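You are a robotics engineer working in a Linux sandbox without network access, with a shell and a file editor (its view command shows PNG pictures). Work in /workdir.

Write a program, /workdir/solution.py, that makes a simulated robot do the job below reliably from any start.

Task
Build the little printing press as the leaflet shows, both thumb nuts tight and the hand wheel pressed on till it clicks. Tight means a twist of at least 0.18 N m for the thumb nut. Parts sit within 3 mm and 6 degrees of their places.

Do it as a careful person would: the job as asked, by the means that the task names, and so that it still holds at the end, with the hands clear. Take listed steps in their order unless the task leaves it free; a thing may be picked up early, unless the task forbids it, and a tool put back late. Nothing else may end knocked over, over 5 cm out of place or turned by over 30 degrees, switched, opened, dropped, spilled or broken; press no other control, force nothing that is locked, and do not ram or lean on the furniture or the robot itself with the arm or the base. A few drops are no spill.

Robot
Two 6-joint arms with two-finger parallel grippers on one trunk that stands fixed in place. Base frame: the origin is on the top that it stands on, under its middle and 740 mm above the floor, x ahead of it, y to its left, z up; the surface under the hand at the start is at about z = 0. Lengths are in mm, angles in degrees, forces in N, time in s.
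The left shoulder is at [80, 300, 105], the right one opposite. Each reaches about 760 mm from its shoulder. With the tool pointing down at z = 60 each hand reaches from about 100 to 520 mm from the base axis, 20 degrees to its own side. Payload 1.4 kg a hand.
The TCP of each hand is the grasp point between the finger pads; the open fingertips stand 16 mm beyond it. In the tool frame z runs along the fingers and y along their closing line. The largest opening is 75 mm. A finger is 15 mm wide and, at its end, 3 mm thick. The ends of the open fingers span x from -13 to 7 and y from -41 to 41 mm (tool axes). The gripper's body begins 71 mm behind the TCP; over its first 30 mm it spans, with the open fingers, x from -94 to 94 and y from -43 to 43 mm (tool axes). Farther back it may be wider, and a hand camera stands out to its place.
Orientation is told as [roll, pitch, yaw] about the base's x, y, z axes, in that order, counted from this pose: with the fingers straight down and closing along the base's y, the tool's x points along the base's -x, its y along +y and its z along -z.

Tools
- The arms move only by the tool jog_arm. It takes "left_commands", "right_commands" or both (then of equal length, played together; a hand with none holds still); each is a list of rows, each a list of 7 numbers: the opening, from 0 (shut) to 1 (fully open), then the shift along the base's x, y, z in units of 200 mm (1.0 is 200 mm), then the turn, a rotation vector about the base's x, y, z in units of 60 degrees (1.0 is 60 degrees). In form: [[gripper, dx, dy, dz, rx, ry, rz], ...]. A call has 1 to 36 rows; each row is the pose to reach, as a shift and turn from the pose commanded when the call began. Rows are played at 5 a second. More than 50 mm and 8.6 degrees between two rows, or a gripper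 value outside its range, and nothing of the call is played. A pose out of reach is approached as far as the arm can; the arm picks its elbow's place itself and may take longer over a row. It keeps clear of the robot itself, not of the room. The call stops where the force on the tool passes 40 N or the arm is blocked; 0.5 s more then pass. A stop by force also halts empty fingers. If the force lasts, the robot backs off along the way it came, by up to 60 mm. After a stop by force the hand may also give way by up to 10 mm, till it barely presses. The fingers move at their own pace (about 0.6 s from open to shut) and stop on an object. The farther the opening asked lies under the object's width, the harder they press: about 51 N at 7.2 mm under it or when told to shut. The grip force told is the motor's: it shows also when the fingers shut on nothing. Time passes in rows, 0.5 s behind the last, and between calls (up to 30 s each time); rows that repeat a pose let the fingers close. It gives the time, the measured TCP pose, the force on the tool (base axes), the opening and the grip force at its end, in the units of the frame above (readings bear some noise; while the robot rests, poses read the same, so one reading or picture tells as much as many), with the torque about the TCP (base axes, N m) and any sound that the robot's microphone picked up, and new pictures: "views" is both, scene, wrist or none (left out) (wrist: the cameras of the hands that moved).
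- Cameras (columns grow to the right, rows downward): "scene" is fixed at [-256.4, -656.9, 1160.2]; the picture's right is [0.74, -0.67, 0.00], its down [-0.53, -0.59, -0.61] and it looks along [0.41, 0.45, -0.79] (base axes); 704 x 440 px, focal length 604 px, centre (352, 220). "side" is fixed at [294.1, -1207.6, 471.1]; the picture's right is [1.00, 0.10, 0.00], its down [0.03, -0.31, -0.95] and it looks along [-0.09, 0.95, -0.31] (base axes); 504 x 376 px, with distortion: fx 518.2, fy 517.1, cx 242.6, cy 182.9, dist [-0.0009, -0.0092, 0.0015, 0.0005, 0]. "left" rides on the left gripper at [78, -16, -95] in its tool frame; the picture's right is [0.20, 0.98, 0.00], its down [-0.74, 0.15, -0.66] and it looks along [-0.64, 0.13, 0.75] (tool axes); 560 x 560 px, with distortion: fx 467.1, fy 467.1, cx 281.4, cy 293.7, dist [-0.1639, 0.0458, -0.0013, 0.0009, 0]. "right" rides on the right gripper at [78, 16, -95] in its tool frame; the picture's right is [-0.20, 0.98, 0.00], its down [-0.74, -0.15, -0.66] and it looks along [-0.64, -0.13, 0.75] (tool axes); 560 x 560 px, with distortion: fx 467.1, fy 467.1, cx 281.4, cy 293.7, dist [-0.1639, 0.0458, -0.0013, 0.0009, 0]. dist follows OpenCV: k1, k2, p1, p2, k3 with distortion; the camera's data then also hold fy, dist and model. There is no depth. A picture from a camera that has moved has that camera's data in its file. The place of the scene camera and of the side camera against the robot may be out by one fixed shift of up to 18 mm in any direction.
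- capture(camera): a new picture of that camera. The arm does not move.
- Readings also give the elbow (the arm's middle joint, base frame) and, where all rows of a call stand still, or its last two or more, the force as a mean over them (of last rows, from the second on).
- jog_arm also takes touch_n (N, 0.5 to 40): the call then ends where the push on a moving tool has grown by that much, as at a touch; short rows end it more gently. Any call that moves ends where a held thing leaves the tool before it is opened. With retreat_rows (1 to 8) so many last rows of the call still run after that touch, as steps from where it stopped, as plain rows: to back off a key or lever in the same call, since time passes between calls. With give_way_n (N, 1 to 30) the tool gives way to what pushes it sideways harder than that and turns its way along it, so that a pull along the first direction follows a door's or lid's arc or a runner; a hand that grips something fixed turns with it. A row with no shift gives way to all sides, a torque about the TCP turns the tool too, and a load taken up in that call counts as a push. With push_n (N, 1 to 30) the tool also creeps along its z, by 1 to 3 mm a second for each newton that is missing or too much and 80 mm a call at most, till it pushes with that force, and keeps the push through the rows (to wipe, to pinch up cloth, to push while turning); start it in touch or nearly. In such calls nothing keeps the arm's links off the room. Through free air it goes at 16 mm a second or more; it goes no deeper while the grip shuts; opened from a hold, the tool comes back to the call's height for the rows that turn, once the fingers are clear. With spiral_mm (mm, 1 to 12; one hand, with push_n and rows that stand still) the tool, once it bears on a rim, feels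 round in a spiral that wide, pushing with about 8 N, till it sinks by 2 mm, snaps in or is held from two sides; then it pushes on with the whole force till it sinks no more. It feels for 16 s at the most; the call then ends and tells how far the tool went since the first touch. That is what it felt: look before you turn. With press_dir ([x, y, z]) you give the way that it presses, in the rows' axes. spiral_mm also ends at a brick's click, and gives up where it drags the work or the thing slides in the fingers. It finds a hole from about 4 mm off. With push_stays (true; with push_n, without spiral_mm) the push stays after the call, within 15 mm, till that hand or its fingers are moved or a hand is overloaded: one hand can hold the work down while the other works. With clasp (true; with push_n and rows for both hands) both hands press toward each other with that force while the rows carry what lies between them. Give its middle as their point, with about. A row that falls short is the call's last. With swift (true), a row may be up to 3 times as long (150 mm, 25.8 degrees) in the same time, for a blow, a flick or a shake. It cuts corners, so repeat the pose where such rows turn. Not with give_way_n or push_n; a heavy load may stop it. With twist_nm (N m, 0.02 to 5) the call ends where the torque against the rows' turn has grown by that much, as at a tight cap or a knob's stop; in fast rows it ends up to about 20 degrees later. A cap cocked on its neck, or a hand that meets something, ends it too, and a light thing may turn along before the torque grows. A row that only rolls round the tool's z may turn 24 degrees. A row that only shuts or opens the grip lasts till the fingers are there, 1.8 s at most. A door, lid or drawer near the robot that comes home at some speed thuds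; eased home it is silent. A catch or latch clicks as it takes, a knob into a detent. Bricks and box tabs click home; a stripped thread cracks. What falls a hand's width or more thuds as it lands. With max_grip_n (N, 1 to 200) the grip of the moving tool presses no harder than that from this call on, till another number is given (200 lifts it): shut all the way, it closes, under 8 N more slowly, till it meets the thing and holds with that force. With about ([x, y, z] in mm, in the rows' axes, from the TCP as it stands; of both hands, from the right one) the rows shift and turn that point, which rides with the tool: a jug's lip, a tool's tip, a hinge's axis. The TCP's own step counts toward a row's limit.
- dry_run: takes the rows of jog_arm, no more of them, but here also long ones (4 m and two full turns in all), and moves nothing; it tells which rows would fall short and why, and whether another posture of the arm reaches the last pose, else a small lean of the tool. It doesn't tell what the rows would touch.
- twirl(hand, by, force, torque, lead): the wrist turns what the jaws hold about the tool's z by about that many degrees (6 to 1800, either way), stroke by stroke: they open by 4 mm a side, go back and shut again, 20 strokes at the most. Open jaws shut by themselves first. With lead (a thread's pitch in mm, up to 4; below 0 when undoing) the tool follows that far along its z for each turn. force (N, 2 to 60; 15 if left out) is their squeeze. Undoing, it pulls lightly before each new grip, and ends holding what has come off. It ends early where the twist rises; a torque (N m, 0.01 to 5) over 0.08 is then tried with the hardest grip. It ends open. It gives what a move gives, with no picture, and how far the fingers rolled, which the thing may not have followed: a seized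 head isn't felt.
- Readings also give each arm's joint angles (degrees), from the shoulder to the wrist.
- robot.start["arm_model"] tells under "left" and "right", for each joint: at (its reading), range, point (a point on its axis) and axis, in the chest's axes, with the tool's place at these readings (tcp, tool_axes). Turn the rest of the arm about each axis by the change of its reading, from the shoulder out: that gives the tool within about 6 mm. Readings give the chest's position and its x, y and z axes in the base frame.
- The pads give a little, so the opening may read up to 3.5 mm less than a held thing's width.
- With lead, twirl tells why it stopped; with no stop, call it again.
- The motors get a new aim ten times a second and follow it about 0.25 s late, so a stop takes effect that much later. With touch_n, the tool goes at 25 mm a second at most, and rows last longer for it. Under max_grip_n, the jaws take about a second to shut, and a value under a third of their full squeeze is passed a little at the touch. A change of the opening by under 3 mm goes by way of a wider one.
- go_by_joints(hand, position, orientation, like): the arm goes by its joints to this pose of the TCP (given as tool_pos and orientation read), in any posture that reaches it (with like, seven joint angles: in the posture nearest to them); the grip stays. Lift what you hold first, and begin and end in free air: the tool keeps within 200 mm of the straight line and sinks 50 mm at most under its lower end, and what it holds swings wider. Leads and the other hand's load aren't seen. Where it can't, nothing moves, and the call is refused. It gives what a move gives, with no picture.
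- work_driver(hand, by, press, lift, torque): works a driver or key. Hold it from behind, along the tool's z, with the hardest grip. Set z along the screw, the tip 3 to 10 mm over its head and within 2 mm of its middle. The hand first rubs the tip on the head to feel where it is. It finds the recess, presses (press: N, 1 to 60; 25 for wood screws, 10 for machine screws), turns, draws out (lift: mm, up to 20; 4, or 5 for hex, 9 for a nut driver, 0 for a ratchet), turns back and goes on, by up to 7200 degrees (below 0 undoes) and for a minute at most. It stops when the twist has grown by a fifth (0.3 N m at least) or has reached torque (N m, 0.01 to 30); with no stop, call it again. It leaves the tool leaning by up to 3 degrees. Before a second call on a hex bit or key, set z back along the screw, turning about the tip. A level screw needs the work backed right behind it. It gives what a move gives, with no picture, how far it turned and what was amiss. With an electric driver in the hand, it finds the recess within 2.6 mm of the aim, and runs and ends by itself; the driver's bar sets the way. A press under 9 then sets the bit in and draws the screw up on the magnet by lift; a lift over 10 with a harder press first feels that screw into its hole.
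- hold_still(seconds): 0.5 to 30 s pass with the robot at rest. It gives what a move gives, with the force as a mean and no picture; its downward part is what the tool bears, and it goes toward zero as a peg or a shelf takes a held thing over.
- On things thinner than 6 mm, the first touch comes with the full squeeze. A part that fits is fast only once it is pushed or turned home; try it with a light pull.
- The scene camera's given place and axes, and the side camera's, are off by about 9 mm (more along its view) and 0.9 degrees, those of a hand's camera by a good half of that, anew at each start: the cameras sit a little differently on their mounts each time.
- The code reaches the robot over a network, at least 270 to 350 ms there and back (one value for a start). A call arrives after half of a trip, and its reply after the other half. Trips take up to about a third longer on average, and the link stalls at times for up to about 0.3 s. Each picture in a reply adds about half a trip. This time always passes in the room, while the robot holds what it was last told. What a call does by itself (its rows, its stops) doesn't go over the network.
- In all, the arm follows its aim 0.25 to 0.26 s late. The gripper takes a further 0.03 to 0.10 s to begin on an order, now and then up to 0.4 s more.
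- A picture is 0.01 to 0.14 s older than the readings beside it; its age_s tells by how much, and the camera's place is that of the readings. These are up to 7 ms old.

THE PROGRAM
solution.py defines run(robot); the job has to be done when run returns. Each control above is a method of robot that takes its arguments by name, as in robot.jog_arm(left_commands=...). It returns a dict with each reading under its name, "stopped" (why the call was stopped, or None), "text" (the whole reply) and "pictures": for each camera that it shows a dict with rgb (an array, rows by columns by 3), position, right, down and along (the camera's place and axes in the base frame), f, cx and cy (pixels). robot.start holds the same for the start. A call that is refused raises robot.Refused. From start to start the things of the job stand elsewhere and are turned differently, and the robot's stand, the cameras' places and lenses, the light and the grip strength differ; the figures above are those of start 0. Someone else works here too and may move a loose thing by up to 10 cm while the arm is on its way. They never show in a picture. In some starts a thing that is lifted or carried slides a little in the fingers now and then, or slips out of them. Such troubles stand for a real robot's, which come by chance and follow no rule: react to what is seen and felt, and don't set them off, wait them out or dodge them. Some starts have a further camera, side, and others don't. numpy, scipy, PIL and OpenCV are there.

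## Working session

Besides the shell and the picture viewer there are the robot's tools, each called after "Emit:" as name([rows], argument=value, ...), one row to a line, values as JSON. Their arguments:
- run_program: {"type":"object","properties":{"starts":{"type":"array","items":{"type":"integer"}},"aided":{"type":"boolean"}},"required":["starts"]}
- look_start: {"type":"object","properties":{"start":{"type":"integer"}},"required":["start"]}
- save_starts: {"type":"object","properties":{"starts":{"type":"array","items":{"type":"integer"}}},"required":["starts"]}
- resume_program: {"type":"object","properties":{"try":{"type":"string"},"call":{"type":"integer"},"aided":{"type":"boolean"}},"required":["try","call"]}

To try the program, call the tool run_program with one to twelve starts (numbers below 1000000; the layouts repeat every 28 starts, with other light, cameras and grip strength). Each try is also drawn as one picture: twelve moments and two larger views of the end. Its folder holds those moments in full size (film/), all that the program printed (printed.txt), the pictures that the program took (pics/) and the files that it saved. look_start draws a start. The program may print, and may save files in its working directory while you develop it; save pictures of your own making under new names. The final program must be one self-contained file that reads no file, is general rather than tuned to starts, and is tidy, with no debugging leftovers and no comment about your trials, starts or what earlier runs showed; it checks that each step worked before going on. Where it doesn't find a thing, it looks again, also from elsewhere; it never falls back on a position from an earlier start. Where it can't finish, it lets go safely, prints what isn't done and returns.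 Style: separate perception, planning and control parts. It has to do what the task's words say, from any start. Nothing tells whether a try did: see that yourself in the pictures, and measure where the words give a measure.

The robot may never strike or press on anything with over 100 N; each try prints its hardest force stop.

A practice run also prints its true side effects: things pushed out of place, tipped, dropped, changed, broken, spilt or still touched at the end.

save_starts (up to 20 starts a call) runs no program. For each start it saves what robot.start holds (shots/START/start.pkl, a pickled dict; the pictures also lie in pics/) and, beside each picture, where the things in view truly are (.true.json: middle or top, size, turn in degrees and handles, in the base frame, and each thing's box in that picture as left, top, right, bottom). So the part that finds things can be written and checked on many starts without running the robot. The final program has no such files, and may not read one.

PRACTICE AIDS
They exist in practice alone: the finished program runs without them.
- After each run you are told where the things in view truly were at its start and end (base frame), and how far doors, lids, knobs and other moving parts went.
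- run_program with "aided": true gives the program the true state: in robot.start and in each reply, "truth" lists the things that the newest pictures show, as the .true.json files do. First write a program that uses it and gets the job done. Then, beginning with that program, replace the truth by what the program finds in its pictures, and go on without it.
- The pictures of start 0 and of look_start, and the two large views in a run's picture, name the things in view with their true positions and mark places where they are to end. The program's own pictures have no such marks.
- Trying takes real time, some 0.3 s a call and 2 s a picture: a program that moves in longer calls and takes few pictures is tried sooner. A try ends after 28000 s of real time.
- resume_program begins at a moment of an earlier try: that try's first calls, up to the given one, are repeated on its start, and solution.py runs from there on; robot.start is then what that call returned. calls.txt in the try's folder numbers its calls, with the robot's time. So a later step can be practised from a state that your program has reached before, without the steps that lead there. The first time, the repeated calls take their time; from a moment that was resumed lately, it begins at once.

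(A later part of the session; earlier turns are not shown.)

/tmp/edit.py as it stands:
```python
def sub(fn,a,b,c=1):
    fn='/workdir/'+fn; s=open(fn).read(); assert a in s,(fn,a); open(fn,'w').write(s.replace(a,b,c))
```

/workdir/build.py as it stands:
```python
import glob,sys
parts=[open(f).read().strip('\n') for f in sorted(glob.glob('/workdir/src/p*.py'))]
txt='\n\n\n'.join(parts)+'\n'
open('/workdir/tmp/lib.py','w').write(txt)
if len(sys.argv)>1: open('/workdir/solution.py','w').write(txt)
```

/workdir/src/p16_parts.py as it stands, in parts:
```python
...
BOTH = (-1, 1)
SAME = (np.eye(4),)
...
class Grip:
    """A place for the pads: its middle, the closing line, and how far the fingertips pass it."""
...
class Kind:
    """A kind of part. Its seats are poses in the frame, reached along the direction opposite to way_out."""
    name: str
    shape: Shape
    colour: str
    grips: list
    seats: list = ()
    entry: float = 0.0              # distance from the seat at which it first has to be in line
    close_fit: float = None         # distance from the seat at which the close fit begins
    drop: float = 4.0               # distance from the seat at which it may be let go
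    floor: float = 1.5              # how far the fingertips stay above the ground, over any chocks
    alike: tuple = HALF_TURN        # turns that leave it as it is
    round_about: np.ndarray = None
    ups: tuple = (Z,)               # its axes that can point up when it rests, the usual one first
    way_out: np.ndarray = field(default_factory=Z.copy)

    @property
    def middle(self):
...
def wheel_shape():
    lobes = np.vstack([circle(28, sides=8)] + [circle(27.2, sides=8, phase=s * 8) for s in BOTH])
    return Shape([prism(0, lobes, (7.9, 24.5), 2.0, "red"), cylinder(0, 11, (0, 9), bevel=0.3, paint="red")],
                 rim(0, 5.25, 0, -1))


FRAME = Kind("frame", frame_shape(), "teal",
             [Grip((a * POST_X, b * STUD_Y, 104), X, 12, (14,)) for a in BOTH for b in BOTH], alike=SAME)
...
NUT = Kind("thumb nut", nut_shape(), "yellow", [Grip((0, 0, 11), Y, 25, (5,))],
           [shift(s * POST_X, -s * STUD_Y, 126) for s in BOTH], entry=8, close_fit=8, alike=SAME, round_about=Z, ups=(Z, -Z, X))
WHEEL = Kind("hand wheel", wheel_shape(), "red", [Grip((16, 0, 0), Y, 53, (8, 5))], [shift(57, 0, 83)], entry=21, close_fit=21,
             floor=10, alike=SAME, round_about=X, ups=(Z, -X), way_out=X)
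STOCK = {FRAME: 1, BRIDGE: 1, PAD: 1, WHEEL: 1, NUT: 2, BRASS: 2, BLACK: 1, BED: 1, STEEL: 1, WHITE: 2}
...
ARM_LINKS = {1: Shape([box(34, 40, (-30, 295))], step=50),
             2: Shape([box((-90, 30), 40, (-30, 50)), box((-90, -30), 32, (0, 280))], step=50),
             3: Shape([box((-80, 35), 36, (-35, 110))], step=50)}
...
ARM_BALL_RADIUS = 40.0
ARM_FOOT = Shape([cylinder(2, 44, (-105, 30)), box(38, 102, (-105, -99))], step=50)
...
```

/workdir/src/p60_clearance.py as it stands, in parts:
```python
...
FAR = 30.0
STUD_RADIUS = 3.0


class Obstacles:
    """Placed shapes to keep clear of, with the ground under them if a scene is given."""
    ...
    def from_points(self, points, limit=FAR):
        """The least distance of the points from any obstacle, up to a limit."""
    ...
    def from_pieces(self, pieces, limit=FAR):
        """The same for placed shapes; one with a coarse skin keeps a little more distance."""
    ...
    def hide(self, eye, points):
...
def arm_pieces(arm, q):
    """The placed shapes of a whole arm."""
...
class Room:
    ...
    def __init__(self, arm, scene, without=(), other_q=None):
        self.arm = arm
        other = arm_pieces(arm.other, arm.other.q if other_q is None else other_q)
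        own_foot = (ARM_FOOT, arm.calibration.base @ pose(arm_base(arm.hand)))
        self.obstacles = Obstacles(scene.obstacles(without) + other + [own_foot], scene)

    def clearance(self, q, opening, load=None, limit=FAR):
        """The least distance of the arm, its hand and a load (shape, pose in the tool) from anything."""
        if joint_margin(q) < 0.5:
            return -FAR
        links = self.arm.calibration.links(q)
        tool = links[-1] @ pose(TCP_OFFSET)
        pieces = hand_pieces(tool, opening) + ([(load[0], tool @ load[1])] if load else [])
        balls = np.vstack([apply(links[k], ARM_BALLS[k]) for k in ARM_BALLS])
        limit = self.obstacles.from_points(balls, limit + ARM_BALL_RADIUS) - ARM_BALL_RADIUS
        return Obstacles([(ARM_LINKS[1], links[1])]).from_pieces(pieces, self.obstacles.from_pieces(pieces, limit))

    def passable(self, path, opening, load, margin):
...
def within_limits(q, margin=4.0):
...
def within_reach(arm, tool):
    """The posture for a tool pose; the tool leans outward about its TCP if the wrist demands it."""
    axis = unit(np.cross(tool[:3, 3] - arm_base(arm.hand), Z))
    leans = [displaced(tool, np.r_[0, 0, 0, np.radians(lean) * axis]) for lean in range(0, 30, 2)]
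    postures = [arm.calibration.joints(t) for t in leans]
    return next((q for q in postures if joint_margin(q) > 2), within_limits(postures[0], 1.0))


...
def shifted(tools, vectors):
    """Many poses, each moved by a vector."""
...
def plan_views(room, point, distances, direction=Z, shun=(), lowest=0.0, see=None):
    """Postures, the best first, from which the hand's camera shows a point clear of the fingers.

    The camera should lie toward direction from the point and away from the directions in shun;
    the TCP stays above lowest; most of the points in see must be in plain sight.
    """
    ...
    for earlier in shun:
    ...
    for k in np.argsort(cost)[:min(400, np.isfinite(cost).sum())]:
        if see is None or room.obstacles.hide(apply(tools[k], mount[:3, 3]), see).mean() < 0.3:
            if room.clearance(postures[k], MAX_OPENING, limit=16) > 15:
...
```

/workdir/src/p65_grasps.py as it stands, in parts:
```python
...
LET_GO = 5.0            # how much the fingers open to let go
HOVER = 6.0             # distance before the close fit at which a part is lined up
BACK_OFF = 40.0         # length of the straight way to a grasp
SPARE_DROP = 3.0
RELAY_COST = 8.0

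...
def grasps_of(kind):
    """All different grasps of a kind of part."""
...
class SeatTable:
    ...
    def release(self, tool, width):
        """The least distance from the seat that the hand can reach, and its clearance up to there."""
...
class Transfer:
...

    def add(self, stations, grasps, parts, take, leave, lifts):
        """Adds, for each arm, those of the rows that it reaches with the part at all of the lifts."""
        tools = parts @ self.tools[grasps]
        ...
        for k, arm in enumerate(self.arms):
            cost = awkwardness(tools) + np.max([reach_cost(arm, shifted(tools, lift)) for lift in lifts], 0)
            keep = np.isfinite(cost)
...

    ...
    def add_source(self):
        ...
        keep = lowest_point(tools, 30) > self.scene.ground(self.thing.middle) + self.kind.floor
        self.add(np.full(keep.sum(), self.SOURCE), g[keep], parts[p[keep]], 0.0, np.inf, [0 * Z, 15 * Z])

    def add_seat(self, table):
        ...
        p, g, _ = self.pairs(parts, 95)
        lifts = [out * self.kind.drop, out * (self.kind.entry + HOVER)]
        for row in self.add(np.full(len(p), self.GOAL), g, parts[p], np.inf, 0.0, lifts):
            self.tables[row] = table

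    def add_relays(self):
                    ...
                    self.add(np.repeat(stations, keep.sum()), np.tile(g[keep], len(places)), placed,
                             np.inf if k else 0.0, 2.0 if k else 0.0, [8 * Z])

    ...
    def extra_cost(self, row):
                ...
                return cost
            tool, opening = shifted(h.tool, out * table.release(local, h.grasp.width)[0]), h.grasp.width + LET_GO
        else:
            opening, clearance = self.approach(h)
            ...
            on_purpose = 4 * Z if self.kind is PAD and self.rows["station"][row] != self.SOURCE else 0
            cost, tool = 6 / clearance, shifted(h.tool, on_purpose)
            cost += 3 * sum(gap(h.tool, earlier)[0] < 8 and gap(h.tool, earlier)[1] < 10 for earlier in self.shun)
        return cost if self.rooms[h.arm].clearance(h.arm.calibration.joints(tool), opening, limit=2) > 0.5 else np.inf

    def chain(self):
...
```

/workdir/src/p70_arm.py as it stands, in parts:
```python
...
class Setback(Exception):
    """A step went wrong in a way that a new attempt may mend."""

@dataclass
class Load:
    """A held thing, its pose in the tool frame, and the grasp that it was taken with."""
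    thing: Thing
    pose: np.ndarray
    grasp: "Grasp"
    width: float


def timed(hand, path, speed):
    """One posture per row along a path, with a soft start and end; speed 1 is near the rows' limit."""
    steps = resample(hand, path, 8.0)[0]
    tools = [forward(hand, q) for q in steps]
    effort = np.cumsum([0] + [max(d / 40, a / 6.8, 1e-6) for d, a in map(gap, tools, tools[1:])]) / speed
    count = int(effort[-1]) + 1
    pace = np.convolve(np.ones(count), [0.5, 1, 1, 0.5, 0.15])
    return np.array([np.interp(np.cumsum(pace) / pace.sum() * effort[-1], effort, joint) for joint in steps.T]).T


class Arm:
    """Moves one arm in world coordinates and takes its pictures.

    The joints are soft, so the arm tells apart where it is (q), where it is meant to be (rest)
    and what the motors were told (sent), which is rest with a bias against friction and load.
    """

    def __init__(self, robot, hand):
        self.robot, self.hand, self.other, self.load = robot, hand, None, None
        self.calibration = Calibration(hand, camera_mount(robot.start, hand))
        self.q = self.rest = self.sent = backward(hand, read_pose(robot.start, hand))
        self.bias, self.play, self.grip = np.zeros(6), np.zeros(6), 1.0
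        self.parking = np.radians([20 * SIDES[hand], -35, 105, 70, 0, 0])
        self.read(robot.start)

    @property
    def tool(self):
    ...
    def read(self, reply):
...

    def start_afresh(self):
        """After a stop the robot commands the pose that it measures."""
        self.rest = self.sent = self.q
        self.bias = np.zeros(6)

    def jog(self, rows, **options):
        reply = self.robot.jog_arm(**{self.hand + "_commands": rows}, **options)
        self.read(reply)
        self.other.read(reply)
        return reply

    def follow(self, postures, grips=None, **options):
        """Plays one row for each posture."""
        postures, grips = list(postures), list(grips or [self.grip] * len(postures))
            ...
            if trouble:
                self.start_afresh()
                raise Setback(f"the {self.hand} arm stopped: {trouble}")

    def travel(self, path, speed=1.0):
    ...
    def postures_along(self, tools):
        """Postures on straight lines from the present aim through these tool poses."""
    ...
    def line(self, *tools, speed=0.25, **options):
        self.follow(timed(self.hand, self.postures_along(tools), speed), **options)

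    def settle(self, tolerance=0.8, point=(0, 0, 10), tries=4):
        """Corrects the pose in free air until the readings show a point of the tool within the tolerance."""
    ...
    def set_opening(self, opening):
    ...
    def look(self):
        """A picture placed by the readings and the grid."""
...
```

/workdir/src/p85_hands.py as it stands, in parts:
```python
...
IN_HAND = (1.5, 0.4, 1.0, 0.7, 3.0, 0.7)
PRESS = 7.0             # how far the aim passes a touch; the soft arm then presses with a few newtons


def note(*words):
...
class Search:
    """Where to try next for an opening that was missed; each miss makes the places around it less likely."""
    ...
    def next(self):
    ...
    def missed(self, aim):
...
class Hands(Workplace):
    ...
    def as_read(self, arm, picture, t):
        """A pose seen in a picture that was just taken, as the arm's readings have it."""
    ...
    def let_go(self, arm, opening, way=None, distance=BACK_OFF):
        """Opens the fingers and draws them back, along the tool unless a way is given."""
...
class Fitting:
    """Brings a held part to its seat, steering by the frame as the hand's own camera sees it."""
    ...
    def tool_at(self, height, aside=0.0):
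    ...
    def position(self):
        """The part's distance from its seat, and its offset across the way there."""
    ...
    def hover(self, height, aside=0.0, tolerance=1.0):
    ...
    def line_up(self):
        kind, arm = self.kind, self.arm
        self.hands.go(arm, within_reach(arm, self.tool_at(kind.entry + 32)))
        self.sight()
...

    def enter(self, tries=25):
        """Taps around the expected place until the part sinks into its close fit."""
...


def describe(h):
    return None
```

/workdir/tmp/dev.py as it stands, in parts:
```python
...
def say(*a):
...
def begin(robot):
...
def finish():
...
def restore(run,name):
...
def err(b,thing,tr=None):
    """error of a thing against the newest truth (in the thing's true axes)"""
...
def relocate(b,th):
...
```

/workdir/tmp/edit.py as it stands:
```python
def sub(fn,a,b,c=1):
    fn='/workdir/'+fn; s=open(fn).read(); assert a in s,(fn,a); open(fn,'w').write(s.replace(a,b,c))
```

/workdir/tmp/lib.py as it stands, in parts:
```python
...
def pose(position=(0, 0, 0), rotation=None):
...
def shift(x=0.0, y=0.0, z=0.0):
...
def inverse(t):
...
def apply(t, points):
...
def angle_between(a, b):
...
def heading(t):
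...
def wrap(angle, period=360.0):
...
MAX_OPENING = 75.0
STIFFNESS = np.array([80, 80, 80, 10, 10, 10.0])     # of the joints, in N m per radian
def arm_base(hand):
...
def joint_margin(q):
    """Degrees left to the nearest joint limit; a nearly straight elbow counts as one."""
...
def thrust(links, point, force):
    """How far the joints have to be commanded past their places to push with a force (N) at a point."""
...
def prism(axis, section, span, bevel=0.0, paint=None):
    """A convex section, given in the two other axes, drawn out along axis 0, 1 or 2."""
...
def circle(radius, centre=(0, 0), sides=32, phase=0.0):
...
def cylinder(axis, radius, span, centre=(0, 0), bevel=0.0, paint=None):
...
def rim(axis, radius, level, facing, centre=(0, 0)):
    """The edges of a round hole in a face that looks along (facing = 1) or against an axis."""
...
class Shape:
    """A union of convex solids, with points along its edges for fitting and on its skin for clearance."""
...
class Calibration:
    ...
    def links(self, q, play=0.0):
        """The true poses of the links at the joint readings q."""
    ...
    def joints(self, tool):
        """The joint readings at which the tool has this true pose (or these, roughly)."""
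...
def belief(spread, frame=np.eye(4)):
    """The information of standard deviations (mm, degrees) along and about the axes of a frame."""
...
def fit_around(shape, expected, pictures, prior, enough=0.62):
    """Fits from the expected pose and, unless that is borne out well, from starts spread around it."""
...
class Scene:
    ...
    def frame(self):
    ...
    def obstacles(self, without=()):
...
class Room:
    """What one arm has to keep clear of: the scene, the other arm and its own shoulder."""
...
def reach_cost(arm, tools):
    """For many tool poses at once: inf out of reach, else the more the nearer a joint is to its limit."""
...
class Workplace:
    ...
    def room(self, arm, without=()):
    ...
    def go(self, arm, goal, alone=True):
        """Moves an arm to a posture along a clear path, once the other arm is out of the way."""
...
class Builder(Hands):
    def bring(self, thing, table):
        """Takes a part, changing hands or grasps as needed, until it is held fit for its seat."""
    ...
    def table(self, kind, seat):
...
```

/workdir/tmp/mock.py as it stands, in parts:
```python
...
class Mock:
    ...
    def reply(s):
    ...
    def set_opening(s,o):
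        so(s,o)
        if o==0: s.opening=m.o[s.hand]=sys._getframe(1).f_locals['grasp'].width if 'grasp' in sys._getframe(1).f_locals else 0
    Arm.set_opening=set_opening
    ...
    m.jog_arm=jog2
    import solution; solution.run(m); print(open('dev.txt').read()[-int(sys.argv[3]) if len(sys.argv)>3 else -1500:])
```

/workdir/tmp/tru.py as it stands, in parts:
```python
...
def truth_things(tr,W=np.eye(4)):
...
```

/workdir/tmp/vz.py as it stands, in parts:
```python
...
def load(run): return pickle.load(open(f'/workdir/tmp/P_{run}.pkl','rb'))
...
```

View /workdir/tmp/a.png

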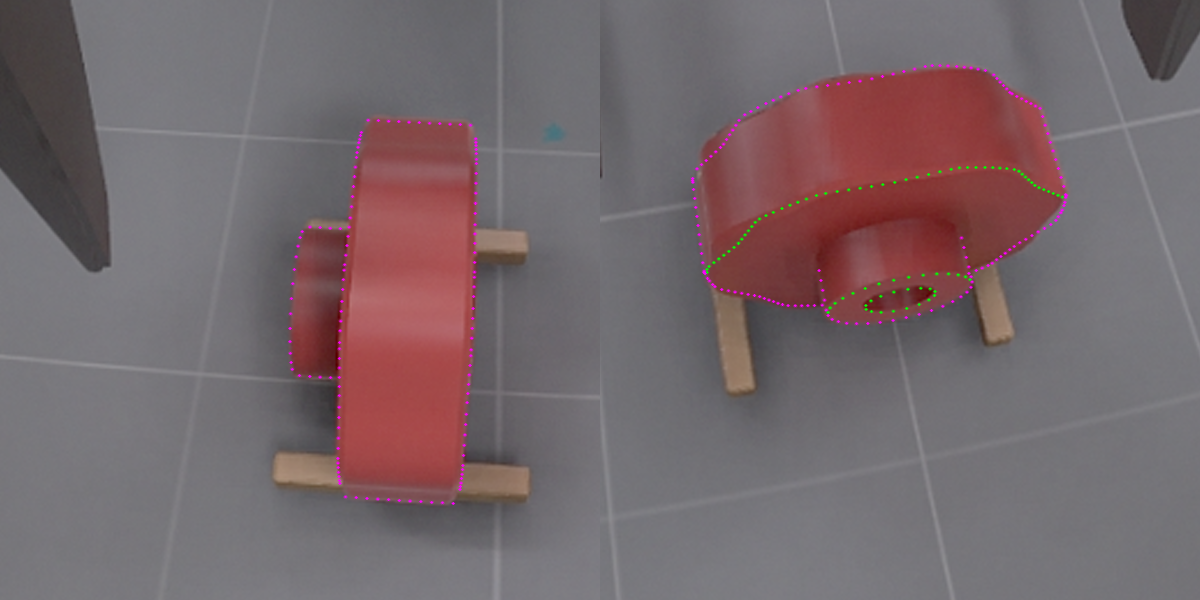

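```bash
cd /workdir && python3 - <<'E'
import sys; sys.path.insert(0,'tmp')
from edit import sub
sub('src/p16_parts.py','''    lobes = np.vstack([circle(28, sides=8)] + [circle(27.2, sides=8, phase=s * 8) for s in BOTH])
    return Shape([prism(0, lobes, (7.9, 24.5), 2.0, "red"), cylinder(0, 11, (0, 9), bevel=0.3, paint="red")],
                 rim(0, 5.25, 0, -1))''','''    return Shape([cylinder(0, 27.4, (8.2, 24.2), bevel=1.4, paint="red"),
                  cylinder(0, 10.8, (0, 9), bevel=0.3, paint="red")], rim(0, 5.3, 0, -1))''')
sub('src/p16_parts.py','Grip((16, 0, 0), Y, 53, (8, 5))','Grip((16, 0, 0), Y, 54, (8, 5))')
sub('src/p60_clearance.py','STUD_RADIUS = 3.0\n','STUD_RADIUS = 3.0\nARM_GUARD = 25.0        # the robot itself keeps its arms this far apart\n')
sub('src/p60_clearance.py','''        other = arm_pieces(arm.other, arm.other.q if other_q is None else other_q)
        own_foot = (ARM_FOOT, arm.calibration.base @ pose(arm_base(arm.hand)))
        self.obstacles = Obstacles(scene.obstacles(without) + other + [own_foot], scene)
''','''        own_foot = (ARM_FOOT, arm.calibration.base @ pose(arm_base(arm.hand)))
        self.obstacles = Obstacles(scene.obstacles(without) + [own_foot], scene)
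        self.other_arm = Obstacles(arm_pieces(arm.other, arm.other.q if other_q is None else other_q))

    def hides(self, eye, points):
        return self.obstacles.hide(eye, points) | self.other_arm.hide(eye, points)
''')
sub('src/p60_clearance.py','''        limit = self.obstacles.from_points(balls, limit + ARM_BALL_RADIUS) - ARM_BALL_RADIUS
        return Obstacles([(ARM_LINKS[1], links[1])]).from_pieces(pieces, self.obstacles.from_pieces(pieces, limit))
''','''        for obstacles, guard in ((self.obstacles, 0.0), (self.other_arm, ARM_GUARD)):
            limit = obstacles.from_points(balls, limit + guard + ARM_BALL_RADIUS) - ARM_BALL_RADIUS
            limit = obstacles.from_pieces(pieces, limit) - guard
        return Obstacles([(ARM_LINKS[1], links[1])]).from_pieces(pieces, limit)
''')
sub('src/p60_clearance.py','room.obstacles.hide(apply','room.hides(apply')
sub('src/p65_grasps.py','''            tool, opening = shifted(h.tool, out * table.release(local, h.grasp.width)[0]), h.grasp.width + LET_GO
''','''            heights, opening = (table.release(local, h.grasp.width)[0], self.kind.entry + APPROACH), h.grasp.width + LET_GO
            tools = [shifted(h.tool, out * height) for height in heights]
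''')
sub('src/p65_grasps.py','''            cost, tool = 6 / clearance, shifted(h.tool, on_purpose)
''','''            cost, tools = 6 / clearance, [shifted(h.tool, on_purpose), h.tool @ shift(z=-BACK_OFF)]
''')
sub('src/p65_grasps.py','''        return cost if self.rooms[h.arm].clearance(h.arm.calibration.joints(tool), opening, limit=2) > 0.5 else np.inf
''','''        room = self.rooms[h.arm]
        near, far = (room.clearance(within_reach(h.arm, tool), opening, limit=12) for tool in tools)
        return cost + 24 / far - 2 if near > 0.5 and far > 3 else np.inf
''')
sub('src/p65_grasps.py','BACK_OFF = 40.0 ','APPROACH = 25.0         # distance before the entry at which the way to a seat begins\nBACK_OFF = 40.0 ')
sub('src/p85_hands.py','kind.entry + 32','kind.entry + APPROACH')
sub('src/p60_clearance.py','''    postures = [arm.calibration.joints(t) for t in leans]
    return next((q for q in postures if joint_margin(q) > 2), within_limits(postures[0], 1.0))''','''    postures = map(arm.calibration.joints, leans)
    return next((q for q in postures if joint_margin(q) > 2), within_limits(arm.calibration.joints(tool), 1.0))''')
E
python3 build.py; python3 tmp/mock.py 19 bridge0 20000 | cut -c1-330 | grep -i "plan\|Trace\|Error"
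```

```text
[418 4/2s]   plan ['r tcp[ 354. -284.   41.] lean8 w54 q[  2.   1. 122.  53.   6.  93.] g[14.  0.  8.]', 'r tcp[166. 126.  97.] lean7 w54 q[ 84.  39.  55.  81. -10. -93.] g[14.  0.  8.]']
[428 4/3s]   plan ['r tcp[166. 126.  97.] lean7 w54 q[ 84.  39.  55.  81. -10. -93.] g[14.  0.  8.]']
```

Emit:
resume_program(try="019_start1", call=413, aided=true)

```text
start 1: the program ran to its end; ended at 1067 s after 59 calls; force stops 0; side effects: none; picture: runs/023_start1/film.png
truly, at the start (base frame, mm): press frame middle [211.0, 137.0, 73.0], turned 179.0 degrees; brass lower bearing middle [334.0, 54.0, 18.0], turned 138.0 degrees; white upper bearing middle [224.0, -132.0, 26.0], turned -158.0 degrees; brass lower bearing middle [483.0, 34.0, 18.0], turned -68.0 degrees; white upper bearing middle [550.0, -228.0, 26.0], turned 146.0 degrees; steel roller middle [266.0, 316.0, 22.0], turned -179.0 degrees; black rubber roller middle [277.0, -94.0, 22.0], turned -179.0 degrees; press bed middle [355.0, 529.0, 23.0], turned -143.0 degrees; red felt pad middle [413.0, 374.0, 16.0], turned -89.0 degrees; teal top bridge middle [458.0, -215.0, 18.0], turned -89.0 degrees; thumb nut middle [401.0, 157.0, 14.0], turned -176.0 degrees; thumb nut middle [500.0, -13.0, 14.0], turned 94.0 degrees; red hand wheel middle [335.0, -264.0, 33.0], turned 1.0 degrees; grey work board middle [459.0, 121.0, 7.0], turned -89.0 degrees; yellow t-shirt middle [351.0, -539.0, 33.0]; leaflet middle [618.0, 125.0, 139.0], turned -89.0 degrees
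truly, at the end (base frame, mm): press frame middle [211.0, 137.0, 73.0], turned 179.0 degrees; white upper bearing middle [257.0, 136.0, 103.0], turned 179.0 degrees; brass lower bearing middle [165.0, 138.0, 41.0], turned -1.0 degrees; white upper bearing middle [165.0, 138.0, 103.0], turned 179.0 degrees; steel roller middle [211.0, 137.0, 47.0], turned -91.0 degrees; black rubber roller middle [200.0, 137.0, 89.0], turned 89.0 degrees; press bed middle [212.0, 139.0, 74.0], turned 179.0 degrees; red felt pad middle [210.0, 137.0, 71.0], turned 179.0 degrees; teal top bridge middle [211.0, 137.0, 128.0], turned 179.0 degrees; thumb nut middle [401.0, 157.0, 14.0], turned -176.0 degrees; thumb nut middle [500.0, -13.0, 14.0], turned 94.0 degrees; red hand wheel middle [135.0, 138.0, 89.0], turned -90.0 degrees; grey work board middle [459.0, 121.0, 7.0], turned -89.0 degrees
```

```bash
cd /workdir && cat runs/023_start1/dev.txt | cut -c1-230 | sed 's/array//g'
```

```text
[418 3/16s] hand wheel True [-3.   1.7  0.2  0.2]
[418 3/16s]   plan ['r tcp[ 351. -282.   41.] lean7 w54 q[  2.   0. 122.  54.   6.  93.] g[14.  0.  8.]', 'r tcp[166. 126.  97.] lean7 w54 q[ 84.  39.  55.  81. -10. -93.] g[14.  0.  8.]']
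[422 4/27s]   pregrasp 0.52 264 [-0.12 -0.06  0.08 -0.65 -0.03 -0.44]
[427 4/36s]   closed 52.8 54 [ 0.36 -0.62 -0.01 -0.11 -0.05  0.05]
[429 5/43s]   in hand 0.5 228 [ 0.52  0.16 -0.09 -0.26  0.23 -0.49] 52.8
[429 5/43s]   plan ['r tcp[166. 127.  97.] lean8 w54 q[ 84.  40.  55.  81. -10. -92.] g[14. -0.  8.]']
[433 9/86s]   in hand 0.5 224 [-0.03  0.01 -1.33  0.01 -0.35  0.02] 52.3
[433 10/86s]   frame 0.0 0 [0. 0. 0. 0. 0. 0.]
[437 10/94s]   in hand 0.49 108 [ 0.17  0.04 -0.02 -0.06 -0.5  -0.25] 52.3
[437 10/94s]   frame 0.69 47 [ 0.27  0.26 -0.21  0.04 -0.08  0.08]
[438 10/96s] ([([98.0, -0.3, 82.0], -85.0, 91)], [([211.0, 137.0, 73.0], 179.0, 0)]) ([([11.0, 0.2, 83.0], 89.0, 90)], [([211.0, 137.0, 73.0], 179.0, 0)])
[443 11/109s]   tap [-0. -0.  0.] [0.   0.33 0.64] -2.22
[449 11/124s]   tap [ 0.   -0.15 -0.3 ] [ 0.    0.13 -0.87] -2.11
[455 12/137s]   tap [-0.  -0.3  0. ] [0.   0.01 1.76] -3.83
[455 12/137s] in (17.17016718501344, ([0.  , 0.01, 1.76]))
[456 12/142s] 10 (13.941414089643843, ([0.  , 0.16, 2.12])) [-1.  -1.2 -0.8] {}
[457 12/144s] ([([85.0, 0.5, 84.0], -83.0, 91)], [([211.0, 137.0, 73.0], 179.0, 0)]) ([([9.0, 0.2, 83.0], 90.0, 89)], [([211.0, 137.0, 73.0], 179.0, 0)])
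[458 12/150s] 5 (10.42458983076311, ([0.  , 0.71, 2.38])) [-1.  -2.8 -1.8] {}
[459 12/153s] ([([81.0, 0.4, 85.0], -86.0, 91)], [([211.0, 137.0, 73.0], 179.0, 0)]) ([([9.0, 0.2, 83.0], 90.0, 89)], [([211.0, 137.0, 73.0], 179.0, 0)])
[460 12/160s] 0 (5.650095479108259, ([0.  , 0.34, 2.25])) [-0.3 -3.1 -3. ] {}
[461 12/162s] ([([77.0, 0.3, 85.0], -87.0, 91)], [([211.0, 137.0, 73.0], 179.0, 0)]) ([([9.0, 0.2, 83.0], 90.0, 89)], [([211.0, 137.0, 73.0], 179.0, 0)])
[462 12/168s] F 2 [-0.6  0.  -0.  -0.2  2.  -0. ] (2.0829390754834662, ([0.  , 0.36, 2.1 ])) [-1.6  5.   1.1] [-0.01, 0.04, 0.01] {}
[463 12/170s]     ([([74.0, 0.3, 84.0], -86.0, 91)], [([211.0, 137.0, 73.0], 179.0, 0)]) ([([9.0, 0.2, 83.0], 90.0, 89)], [([211.0, 137.0, 73.0], 179.0, 0)])
[464 12/176s] F 4 [-1.3  0.  -0.  -0.5  4.  -0. ] (0.4559549799916027, ([0.  , 1.04, 0.48])) [-2.4  4.8  0.8] [-0.03, 0.16, 0.02] {'heard': 'snap'}
[465 12/178s]     ([([73.0, 0.3, 82.0], -86.0, 91)], [([211.0, 137.0, 73.0], 179.0, 0)]) ([([8.0, 0.1, 83.0], 88.0, 91)], [([211.0, 137.0, 73.0], 179.0, 0)])
[465 12/178s] taken
[466 12/187s] pull (8.312534155841774, ([ 0.  , -0.62,  0.81])) [ 4.3  4.1 -0.4]
[467 12/189s]     ([([76.0, 0.3, 83.0], -92.0, 90)], [([211.0, 137.0, 73.0], 179.0, 0)]) ([([12.0, 0.2, 83.0], 89.0, 90)], [([211.0, 137.0, 73.0], 179.0, 0)])
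[472 13/204s]     ([([76.0, 0.3, 83.0], -90.0, 90)], [([211.0, 137.0, 73.0], 179.0, 0)]) ([([11.0, 0.2, 83.0], 89.0, 90)], [([211.0, 137.0, 73.0], 179.0, 0)])
```

```bash
cd /workdir
python3 - <<'E'
import sys; sys.path.insert(0,'tmp')
from edit import sub
sub('src/p16_parts.py','''    drop: float = 4.0 ''','''    sink: float = 3.0               # how far it sinks into the close fit before it surely is in
    drop: float = 4.0 ''')
sub('src/p16_parts.py','''for s in BOTH], entry=8, close_fit=8, alike=SAME, round_about=Z, ups=(Z, -Z, X))''','''for s in BOTH], entry=8, close_fit=8, sink=1.1, alike=SAME,
           round_about=Z, ups=(Z, -Z, X))''')
sub('src/p16_parts.py','''[shift(57, 0, 83)], entry=21, close_fit=21,
             floor=10''','''[shift(62.5, 0, 83)],
             entry=17, close_fit=15, sink=8, floor=10''')
open('src/p67_strokes.py','w').write('''@dataclass
class Strokes:
    """How an arm turns a nut: its tool's pose on the seated nut when a stroke begins, and a stroke's angle."""
    arm: "Arm"
    tool: np.ndarray
    angle: float


def clockwise(axis, degrees):
    """A turn about the z of a pose that tightens a right-hand thread."""
    return axis @ turn(Z, -degrees) @ inverse(axis)


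def plan_strokes(rooms, nut, step=10, longest=200):
    """The longest strokes about a nut's axis that an arm can make; the tool leans as little as will do."""
    best, merit = None, 0.0
    circuit = np.array([turn(Z, -a) for a in range(0, 360, step)])
    grasps = [g for g in grasps_of(NUT) if g.tool[2, 2] < -np.cos(np.radians(46))]
    for room, grasp in itertools.product(rooms, sorted(grasps, key=lambda g: g.tool[2, 2])):
        arm, tools, lean = room.arm, nut @ circuit @ grasp.tool, angle_between(grasp.tool[:3, 2], -Z)
        postures = arm.calibration.joints(tools)
        fine = (joint_margin(postures) > 5) & np.isfinite(reach_cost(arm, shifted(tools, 8 * Z)))
        if min(fine.sum() * step, longest) - 2 * lean <= merit:
            continue
        fine = [ok and room.clearance(q, TURNING_OPENING, limit=3) > 1 for ok, q in zip(fine, postures)]
        for first in range(len(fine)):
            angle = min(longest, step * ((fine[first:] + fine[:first] + [False]).index(False) - 1))
            if angle >= 30 and angle - 2 * lean + 100 > merit + 100 * (best is not None):
                best, merit = Strokes(arm, inverse(nut) @ tools[first], angle), angle - 2 * lean
    return best
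''')
E
cat > src/p67_strokes.py <<'E'
@dataclass
class Strokes:
    """How an arm turns a nut: its tool's pose on the seated nut when a stroke begins, and a stroke's angle."""
    arm: "Arm"
    tool: np.ndarray
    angle: float


def clockwise(axis, degrees):
    """A turn about the z of a pose that tightens a right-hand thread."""
    return axis @ turn(Z, -degrees) @ inverse(axis)


def plan_strokes(rooms, nut, step=10, longest=200):
    """The longest strokes about a nut's axis that an arm can make; the tool leans as little as will do."""
    best, merit = None, -np.inf
    circuit = np.array([turn(Z, -a) for a in range(0, 360, step)])
    grasps = [g for g in grasps_of(NUT) if g.tool[2, 2] < -np.cos(np.radians(46))]
    for grasp, room in itertools.product(sorted(grasps, key=lambda g: g.tool[2, 2]), rooms):
        arm, tools, cost = room.arm, nut @ circuit @ grasp.tool, 2 * angle_between(grasp.tool[:3, 2], -Z)
        postures = arm.calibration.joints(tools)
        fine = (joint_margin(postures) > 5) & np.isfinite(reach_cost(arm, shifted(tools, 8 * Z)))
        if min(fine.sum() * step, longest) - cost > merit:
            fine = [ok and room.clearance(q, TURNING_OPENING, limit=3) > 1 for ok, q in zip(fine, postures)]
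            for first in range(len(fine)):
                angle = min(longest, step * ((fine[first:] + fine[:first] + [False]).index(False) - 1))
                if angle >= 30 and angle - cost > merit:
                    best, merit = Strokes(arm, inverse(nut) @ tools[first], angle), angle - cost
    return best
E
python3 - <<'E'
import sys; sys.path.insert(0,'/workdir/tmp')
from edit import sub
sub('src/p65_grasps.py','SPARE_DROP = 3.0\n','FIRST_STROKE = 40.0     # degrees that a nut is turned before it is first let go\nTURNING_OPENING = 45.0\nSPARE_DROP = 3.0\n')
sub('src/p65_grasps.py','''    def add(self, stations, grasps, parts, take, leave, lifts):
        """Adds, for each arm, those of the rows that it reaches with the part at all of the lifts."""''','''    def add(self, stations, grasps, parts, take, leave, moves):
        """Adds, for each arm, those of the rows that it still reaches after each of the moves."""''')
sub('src/p65_grasps.py','reach_cost(arm, shifted(tools, lift)) for lift in lifts]','reach_cost(arm, move @ tools) for move in moves]')
sub('src/p65_grasps.py','np.inf, [0 * Z, 15 * Z])','np.inf, [shift(), shift(z=15)])')
sub('src/p65_grasps.py','2.0 if k else 0.0, [8 * Z])','2.0 if k else 0.0, [shift(z=8)])')
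sub('src/p65_grasps.py','''        lifts = [out * self.kind.drop, out * (self.kind.entry + HOVER)]
        for row in self.add(np.full(len(p), self.GOAL), g, parts[p], np.inf, 0.0, lifts):''','''        moves = [pose(out * self.kind.drop), pose(out * (self.kind.entry + HOVER))]
        if self.kind is NUT:
            moves += [moves[1] @ clockwise(parts[0], FIRST_STROKE * share) for share in (0.5, 1)]
        for row in self.add(np.full(len(p), self.GOAL), g, parts[p], np.inf, 0.0, moves):''')
sub('src/p70_arm.py','''    def start_afresh(self):
        """After a stop the robot commands the pose that it measures."""
        self.rest = self.sent = self.q
        self.bias = np.zeros(6)

''','')
sub('src/p70_arm.py','''                self.start_afresh()
                raise Setback(f"the {self.hand} arm stopped: {trouble}")
''','''                self.rest = self.sent = self.q      # after a stop the robot commands the pose that it measures
                if "twist_nm" in options and "torque" in trouble:
                    return False
                self.bias = np.zeros(6)
                raise Setback(f"the {self.hand} arm stopped: {trouble}")
        return True
''')
sub('src/p70_arm.py','"""Plays one row for each posture."""','"""Plays one row for each posture; False if a twist that was asked for ended it."""')
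sub('src/p70_arm.py','''        self.follow(timed(self.hand, self.postures_along(tools), speed), **options)
''','''        return self.follow(timed(self.hand, self.postures_along(tools), speed), **options)

    def compliance(self, point, direction):
        """How far the tool's aim has to pass an obstacle for each newton along a direction."""
        give = thrust(self.calibration.links(self.q), point, direction)
        return 1000 * float(give @ (STIFFNESS * give))
''')
sub('src/p70_arm.py','''        self.read(reply)
        self.other.read(reply)
''','''        self.read(reply)
        self.other.read(reply)
        self.heard += [reply["heard"]] if "heard" in reply else []
''')
sub('src/p70_arm.py','''        self.read(robot.start)
''','''        self.heard = []
        self.read(robot.start)
''')
s=open('/workdir/src/p85_hands.py').read()
i=s.index('    def enter(self'); j=s.index('def describe')
s=s[:i]+'''    def tap(self, aside, level):
        """Presses the part lightly against the opening; returns its position then."""
        arm, kind = self.arm, self.kind
        self.hover(kind.entry + 3 if kind is WHEEL else level + 3, aside, 0.8)
        softness = arm.compliance(apply(arm.tool, self.pivot), self.frame[:3, :3] @ kind.way_out)
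        arm.line(self.tool_at(level - kind.sink - TAP_FORCE * softness, aside), speed=0.1)
        note("tap", aside, *self.position())
        return self.position()

    def enter(self, tries=25):
        """Taps around the expected place until the part sinks into its close fit."""
        search, level = Search(self.kind.way_out), self.kind.close_fit
        if self.kind is NUT:
            level = max(self.tap(3 * s * X, level)[0] for s in BOTH)
        for _ in range(tries):
            height, offset = self.tap(search.next(), level)
            if height < level - self.kind.sink:
                return offset
            search.missed(offset)
        raise Setback(f"the {self.kind.name} does not go in")


class Turning:
    """Turns a nut on its stud with strokes about the stud's axis, along which the tool need not lie."""

    def __init__(self, arm, axis, tool, stroke):
        self.arm, self.axis, self.tool, self.stroke = arm, axis, tool, stroke
        self.turned = 0.0

    @property
    def angle(self):
        return wrap(-heading(self.arm.tool @ inverse(self.tool)) - self.stroke / 2) + self.stroke / 2

    def postures(self, end, degrees_per_row, press=0.0):
        start = self.angle
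        pace = np.convolve(np.ones(int(abs(end - start) / degrees_per_row) + 1), [1, 1])
        angles = start + (end - start) * np.cumsum(pace) / pace.sum()
        tools = [shift(z=-press) @ clockwise(self.axis, a) @ self.tool for a in angles]
        return [within_limits(self.arm.calibration.joints(t), 0.3) for t in tools]

    def turn(self, most, degrees_per_row, torque, press=0.0):
        """Turns on within the stroke; False if the torque was reached."""
        start = self.angle
        free = self.arm.follow(self.postures(min(start + most, self.stroke), degrees_per_row, press), twist_nm=torque)
        self.turned += self.angle - start
        note("turn", self.turned, free, (apply(self.arm.tool @ inverse(self.tool), self.axis[:3, 3]) - self.axis[:3, 3]).round(1))
        return free

    def grip_anew(self):
        """Opens, goes back to where a stroke begins and shuts."""
        here, back = self.postures(self.angle, 1)[-1:], self.postures(0, 7.8)
        wide = TURNING_OPENING / MAX_OPENING
        self.arm.follow(here * 2 + back + back[-1:] * 4, [0.0] + [wide] * (len(back) + 3) + [0.0] * 2)
        self.check_grip()

    def check_grip(self):
        if abs(self.arm.opening - NUT.grips[0].width + 1) > 3.5:
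            raise Setback("the thumb nut is not between the fingers")

    def tighten(self):
        """Runs the nut down, then draws it tight slowly; False if it never got tight."""
        creep = 0.0
        while self.turned < 360 * (NUT_TURNS + 2):
            if self.angle > self.stroke - 8:
                self.grip_anew()
            before = self.turned
            if creep > 0:
                if not self.turn(creep + 2, 1.2, TIGHT):
                    return True
                creep -= max(self.turned - before, 1.0)
            else:
                near = self.turned + self.stroke > 360 * (NUT_TURNS - 0.5)
                creep = 0.0 if self.turn(360, 4.0 if near else 7.5, SEATED, 2.0) else 40.0
        return False


'''+s[j:]
s=s.replace('PRESS = 7.0             # how far the aim passes a touch; the soft arm then presses with a few newtons\n','''TAP_FORCE = 2.2         # N
NUT_TURNS = 6.0
SEATED = 0.14           # N m: the twist that shows a nut to have reached the bridge
TIGHT = 0.26            # N m: the twist that it is drawn to, well above the 0.18 asked for
''')
open('/workdir/src/p85_hands.py','w').write(s)
E
python3 build.py
cat > solution.py <<'E'
import sys; sys.path.insert(0,'/workdir/tmp')
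from dev import *
def tru(name):
    f=[t for t in truth_things(R.truth) if t.kind is FRAME]
    out=[]
    for t in R.truth:
        if name in t['name'] and t['centre'][2]>70: out.append((apply(inverse(f[0].pose),t['centre']).round(1).tolist() if f else t['centre'],t['yaw'],t['tilt']))
    return out,[(t['centre'],t['yaw'],t['tilt']) for t in R.truth if t['name']=='press frame']
def run(robot):
    R=begin(robot); globals()['R']=R
    try:
        b=restore(19,'bridge0')
        for a in b.arms: a.heard=[]
        th=[t for t in b.scene.things if t.kind is NUT and t.seat is None][1]
        ok=relocate(b,th); say(th.kind.name,ok,err(b,th))
        tb=b.table(NUT,NUT.seats[0]); h=b.bring(th,tb); f=Fitting(b,h); f.line_up(); arm=f.arm
        f.enter()
        axis=pose(apply(arm.tool@f.load.pose,NUT.middle))
        first=Turning(arm,axis,arm.tool,FIRST_STROKE); first.turn(360,3,SEATED,5)
        b.let_go(arm,TURNING_OPENING,Z,25); th.pose=b.scene.frame.pose@tb.seat
        st=plan_strokes([Room(a,b.scene,[th],a.other.parking) for a in b.arms],th.pose); arm=st.arm; tool=th.pose@st.tool
        say('strokes',arm.hand,st.angle,angle_between(tool[:3,2],-Z),np.degrees(arm.calibration.joints(tool)).round())
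        b.go(arm,within_reach(arm,shift(z=35)@tool)); arm.set_opening(TURNING_OPENING)
        p=b.look(arm); say(tru('nut')); fit=fit_around(FRAME.shape,b.scene.frame.pose,[p],belief((1,1,.5,.15,.15,.5)),.45); say(fit.score,fit.support)
        nut=b.as_read(arm,p,fit.pose)@tb.seat; tool=nut@st.tool
        arm.line(shift(z=1)@tool); arm.settle(); arm.set_opening(0)
        t=Turning(arm,nut,shift(z=1)@tool,st.angle); t.turned=first.turned
        say('tight',t.tighten(),arm.heard); b.look(arm); say(tru('nut'))
        t.grip_anew()
        def mom(): return np.round(np.array(R.last[arm.hand+'_moment'])[2],2),np.degrees(arm.sent-arm.q)[5].round(1)
        for a in (1,2,3,4,5,6,8,10,13,16,20,24,28,32,36,40,45,50,55,60,70,80):
            if a>st.angle: break
            arm.line(clockwise(nut,a)@t.tool,speed=.15); m=mom(); b.look(arm); say(a,round(t.angle,1),m,tru('nut')[0],arm.heard)
    except Exception: say(traceback.format_exc())
    finish()
E
sed -i "s/        if o==0: s.opening=m.o\[s.hand\]=sys._getframe(1).f_locals\['grasp'\].width if 'grasp' in sys._getframe(1).f_locals else 0/        if o==0: s.opening=m.o[s.hand]=sys._getframe(1).f_locals['grasp'].width if 'grasp' in sys._getframe(1).f_locals else 25/; s/    import solution;/    Turning.check_grip=lambda s:None\n    import solution;/" tmp/mock.py
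python3 tmp/mock.py 19 bridge0 20000 | cut -c1-230 | grep -v "in hand\|frame" | head -40
```

```text
[419 5/4s] thumb nut True [0. 0. 0. 0.]
[419 6/4s]   plan ['r tcp[518. -35.  27.] lean23 w25 q[35. 46. 62. 48.  9. 31.] g[-5.  0. 21.]', 'r tcp[282.  95. 153.] lean22 w25 q[ 64.  30.  59.  66. -12. -20.] g[-5.  0. 21.]']
[422 6/4s]   pregrasp 0.8 100 [0. 0. 0. 0. 0. 0.]
[426 6/4s]   closed 25 25 [-0.59 -0.19  0.31  0.01 -0.13 -0.01]
[428 6/5s]   plan ['r tcp[282.  95. 153.] lean22 w25 q[ 64.  30.  59.  66. -12. -20.] g[-5.  0. 21.]']
[437 7/5s]   tap [-3. -0. -0.] -1.21 [-2.49 -0.3   0.  ]
[439 7/5s]   tap [3. 0. 0.] -1.1 [2.36 0.13 0.  ]
[445 8/6s]   tap [-0. -0.  0.] -10.39 [ 0.59 -0.38  0.  ]
[446 8/6s]   turn 40.07 True [ 0.7 -0.2 -5. ]
[449 8/6s] strokes left 160 15.030264889645963 [-42.   0.  97.  83. -13. -83.]
[453 9/8s] ([], [([211.0, 137.0, 73.0], 179.0, 0)])
[453 9/8s] 0.8 100
[457 9/8s]   turn 200.2 True [-0.4  0.1 -2.3]
[461 10/8s]   turn 360.33 True [-0.4  0.1 -2.3]
[465 10/8s]   turn 520.45 True [-0.4  0.1 -2.3]
[469 10/8s]   turn 680.57 True [-0.4  0.1 -2.3]
[473 10/8s]   turn 840.7 True [-0.4  0.1 -2.3]
[477 10/9s]   turn 1000.82 True [-0.4  0.1 -2.3]
[481 10/9s]   turn 1160.95 True [-0.4  0.1 -2.3]
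[485 10/9s]   turn 1321.07 True [-0.4  0.1 -2.3]
[489 10/9s]   turn 1481.19 True [-0.4  0.1 -2.3]
[493 11/9s]   turn 1641.32 True [-0.4  0.1 -2.3]
[497 11/9s]   turn 1801.44 True [-0.4  0.1 -2.3]
[501 11/10s]   turn 1961.56 True [-0.4  0.1 -2.3]
[505 11/10s]   turn 2121.69 True [-0.4  0.1 -2.3]
[509 11/10s]   turn 2281.81 True [-0.4  0.1 -2.3]
[513 11/10s]   turn 2441.94 True [-0.4  0.1 -2.3]
[517 11/10s]   turn 2602.06 True [-0.4  0.1 -2.3]
[521 12/10s]   turn 2762.18 True [-0.4  0.1 -2.3]
[525 12/11s]   turn 2922.31 True [-0.4  0.1 -2.3]
[525 12/11s] tight False []
[526 12/11s] ([], [([211.0, 137.0, 73.0], 179.0, 0)])
[530 12/11s] 1 1.0 (np.int64(0), np.float64(-0.2)) [] []
[532 12/11s] 2 2.0 (np.int64(0), np.float64(-0.2)) [] []
[534 12/11s] 3 3.0 (np.int64(0), np.float64(-0.2)) [] []
[536 12/11s] 4 4.0 (np.int64(0), np.float64(-0.2)) [] []
[538 12/11s] 5 5.0 (np.int64(0), np.float64(-0.2)) [] []
[540 12/11s] 6 6.0 (np.int64(0), np.float64(-0.2)) [] []
[542 12/11s] 8 8.0 (np.int64(0), np.float64(-0.2)) [] []
[544 12/11s] 10 10.0 (np.int64(0), np.float64(-0.2)) [] []
```

```bash
cd /workdir && sed -i 's/longest=200/longest=150/' src/p67_strokes.py && python3 build.py
```

```text
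(no output)
```

Emit:
resume_program(try="019_start1", call=413, aided=true)

```text
start 1: the program ran to its end; ended at 1338 s after 131 calls; force stops 0; side effects: rp nut1 is still touched; picture: runs/024_start1/film.png
truly, at the start (base frame, mm): press frame middle [211.0, 137.0, 73.0], turned 179.0 degrees; brass lower bearing middle [334.0, 54.0, 18.0], turned 138.0 degrees; white upper bearing middle [224.0, -132.0, 26.0], turned -158.0 degrees; brass lower bearing middle [483.0, 34.0, 18.0], turned -68.0 degrees; white upper bearing middle [550.0, -228.0, 26.0], turned 146.0 degrees; steel roller middle [266.0, 316.0, 22.0], turned -179.0 degrees; black rubber roller middle [277.0, -94.0, 22.0], turned -179.0 degrees; press bed middle [355.0, 529.0, 23.0], turned -143.0 degrees; red felt pad middle [413.0, 374.0, 16.0], turned -89.0 degrees; teal top bridge middle [458.0, -215.0, 18.0], turned -89.0 degrees; thumb nut middle [401.0, 157.0, 14.0], turned -176.0 degrees; thumb nut middle [500.0, -13.0, 14.0], turned 94.0 degrees; red hand wheel middle [335.0, -264.0, 33.0], turned 1.0 degrees; grey work board middle [459.0, 121.0, 7.0], turned -89.0 degrees; yellow t-shirt middle [351.0, -539.0, 33.0]; leaflet middle [618.0, 125.0, 139.0], turned -89.0 degrees
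truly, at the end (base frame, mm): press frame middle [211.0, 138.0, 73.0], turned 178.0 degrees; white upper bearing middle [258.0, 136.0, 103.0], turned 178.0 degrees; brass lower bearing middle [165.0, 139.0, 41.0], turned -2.0 degrees; white upper bearing middle [165.0, 139.0, 103.0], turned 178.0 degrees; steel roller middle [212.0, 138.0, 47.0], turned -92.0 degrees; black rubber roller middle [200.0, 137.0, 89.0], turned 88.0 degrees; press bed middle [211.0, 139.0, 74.0], turned 178.0 degrees; red felt pad middle [211.0, 137.0, 71.0], turned 179.0 degrees; teal top bridge middle [211.0, 138.0, 128.0], turned 178.0 degrees; thumb nut middle [402.0, 157.0, 14.0], turned -176.0 degrees; thumb nut middle [257.0, 115.0, 140.0], turned 76.0 degrees; red hand wheel middle [335.0, -264.0, 33.0], turned 1.0 degrees; grey work board middle [460.0, 121.0, 7.0], turned -89.0 degrees; yellow t-shirt middle [351.0, -539.0, 33.0]; leaflet middle [618.0, 125.0, 139.0], turned -89.0 degrees
```

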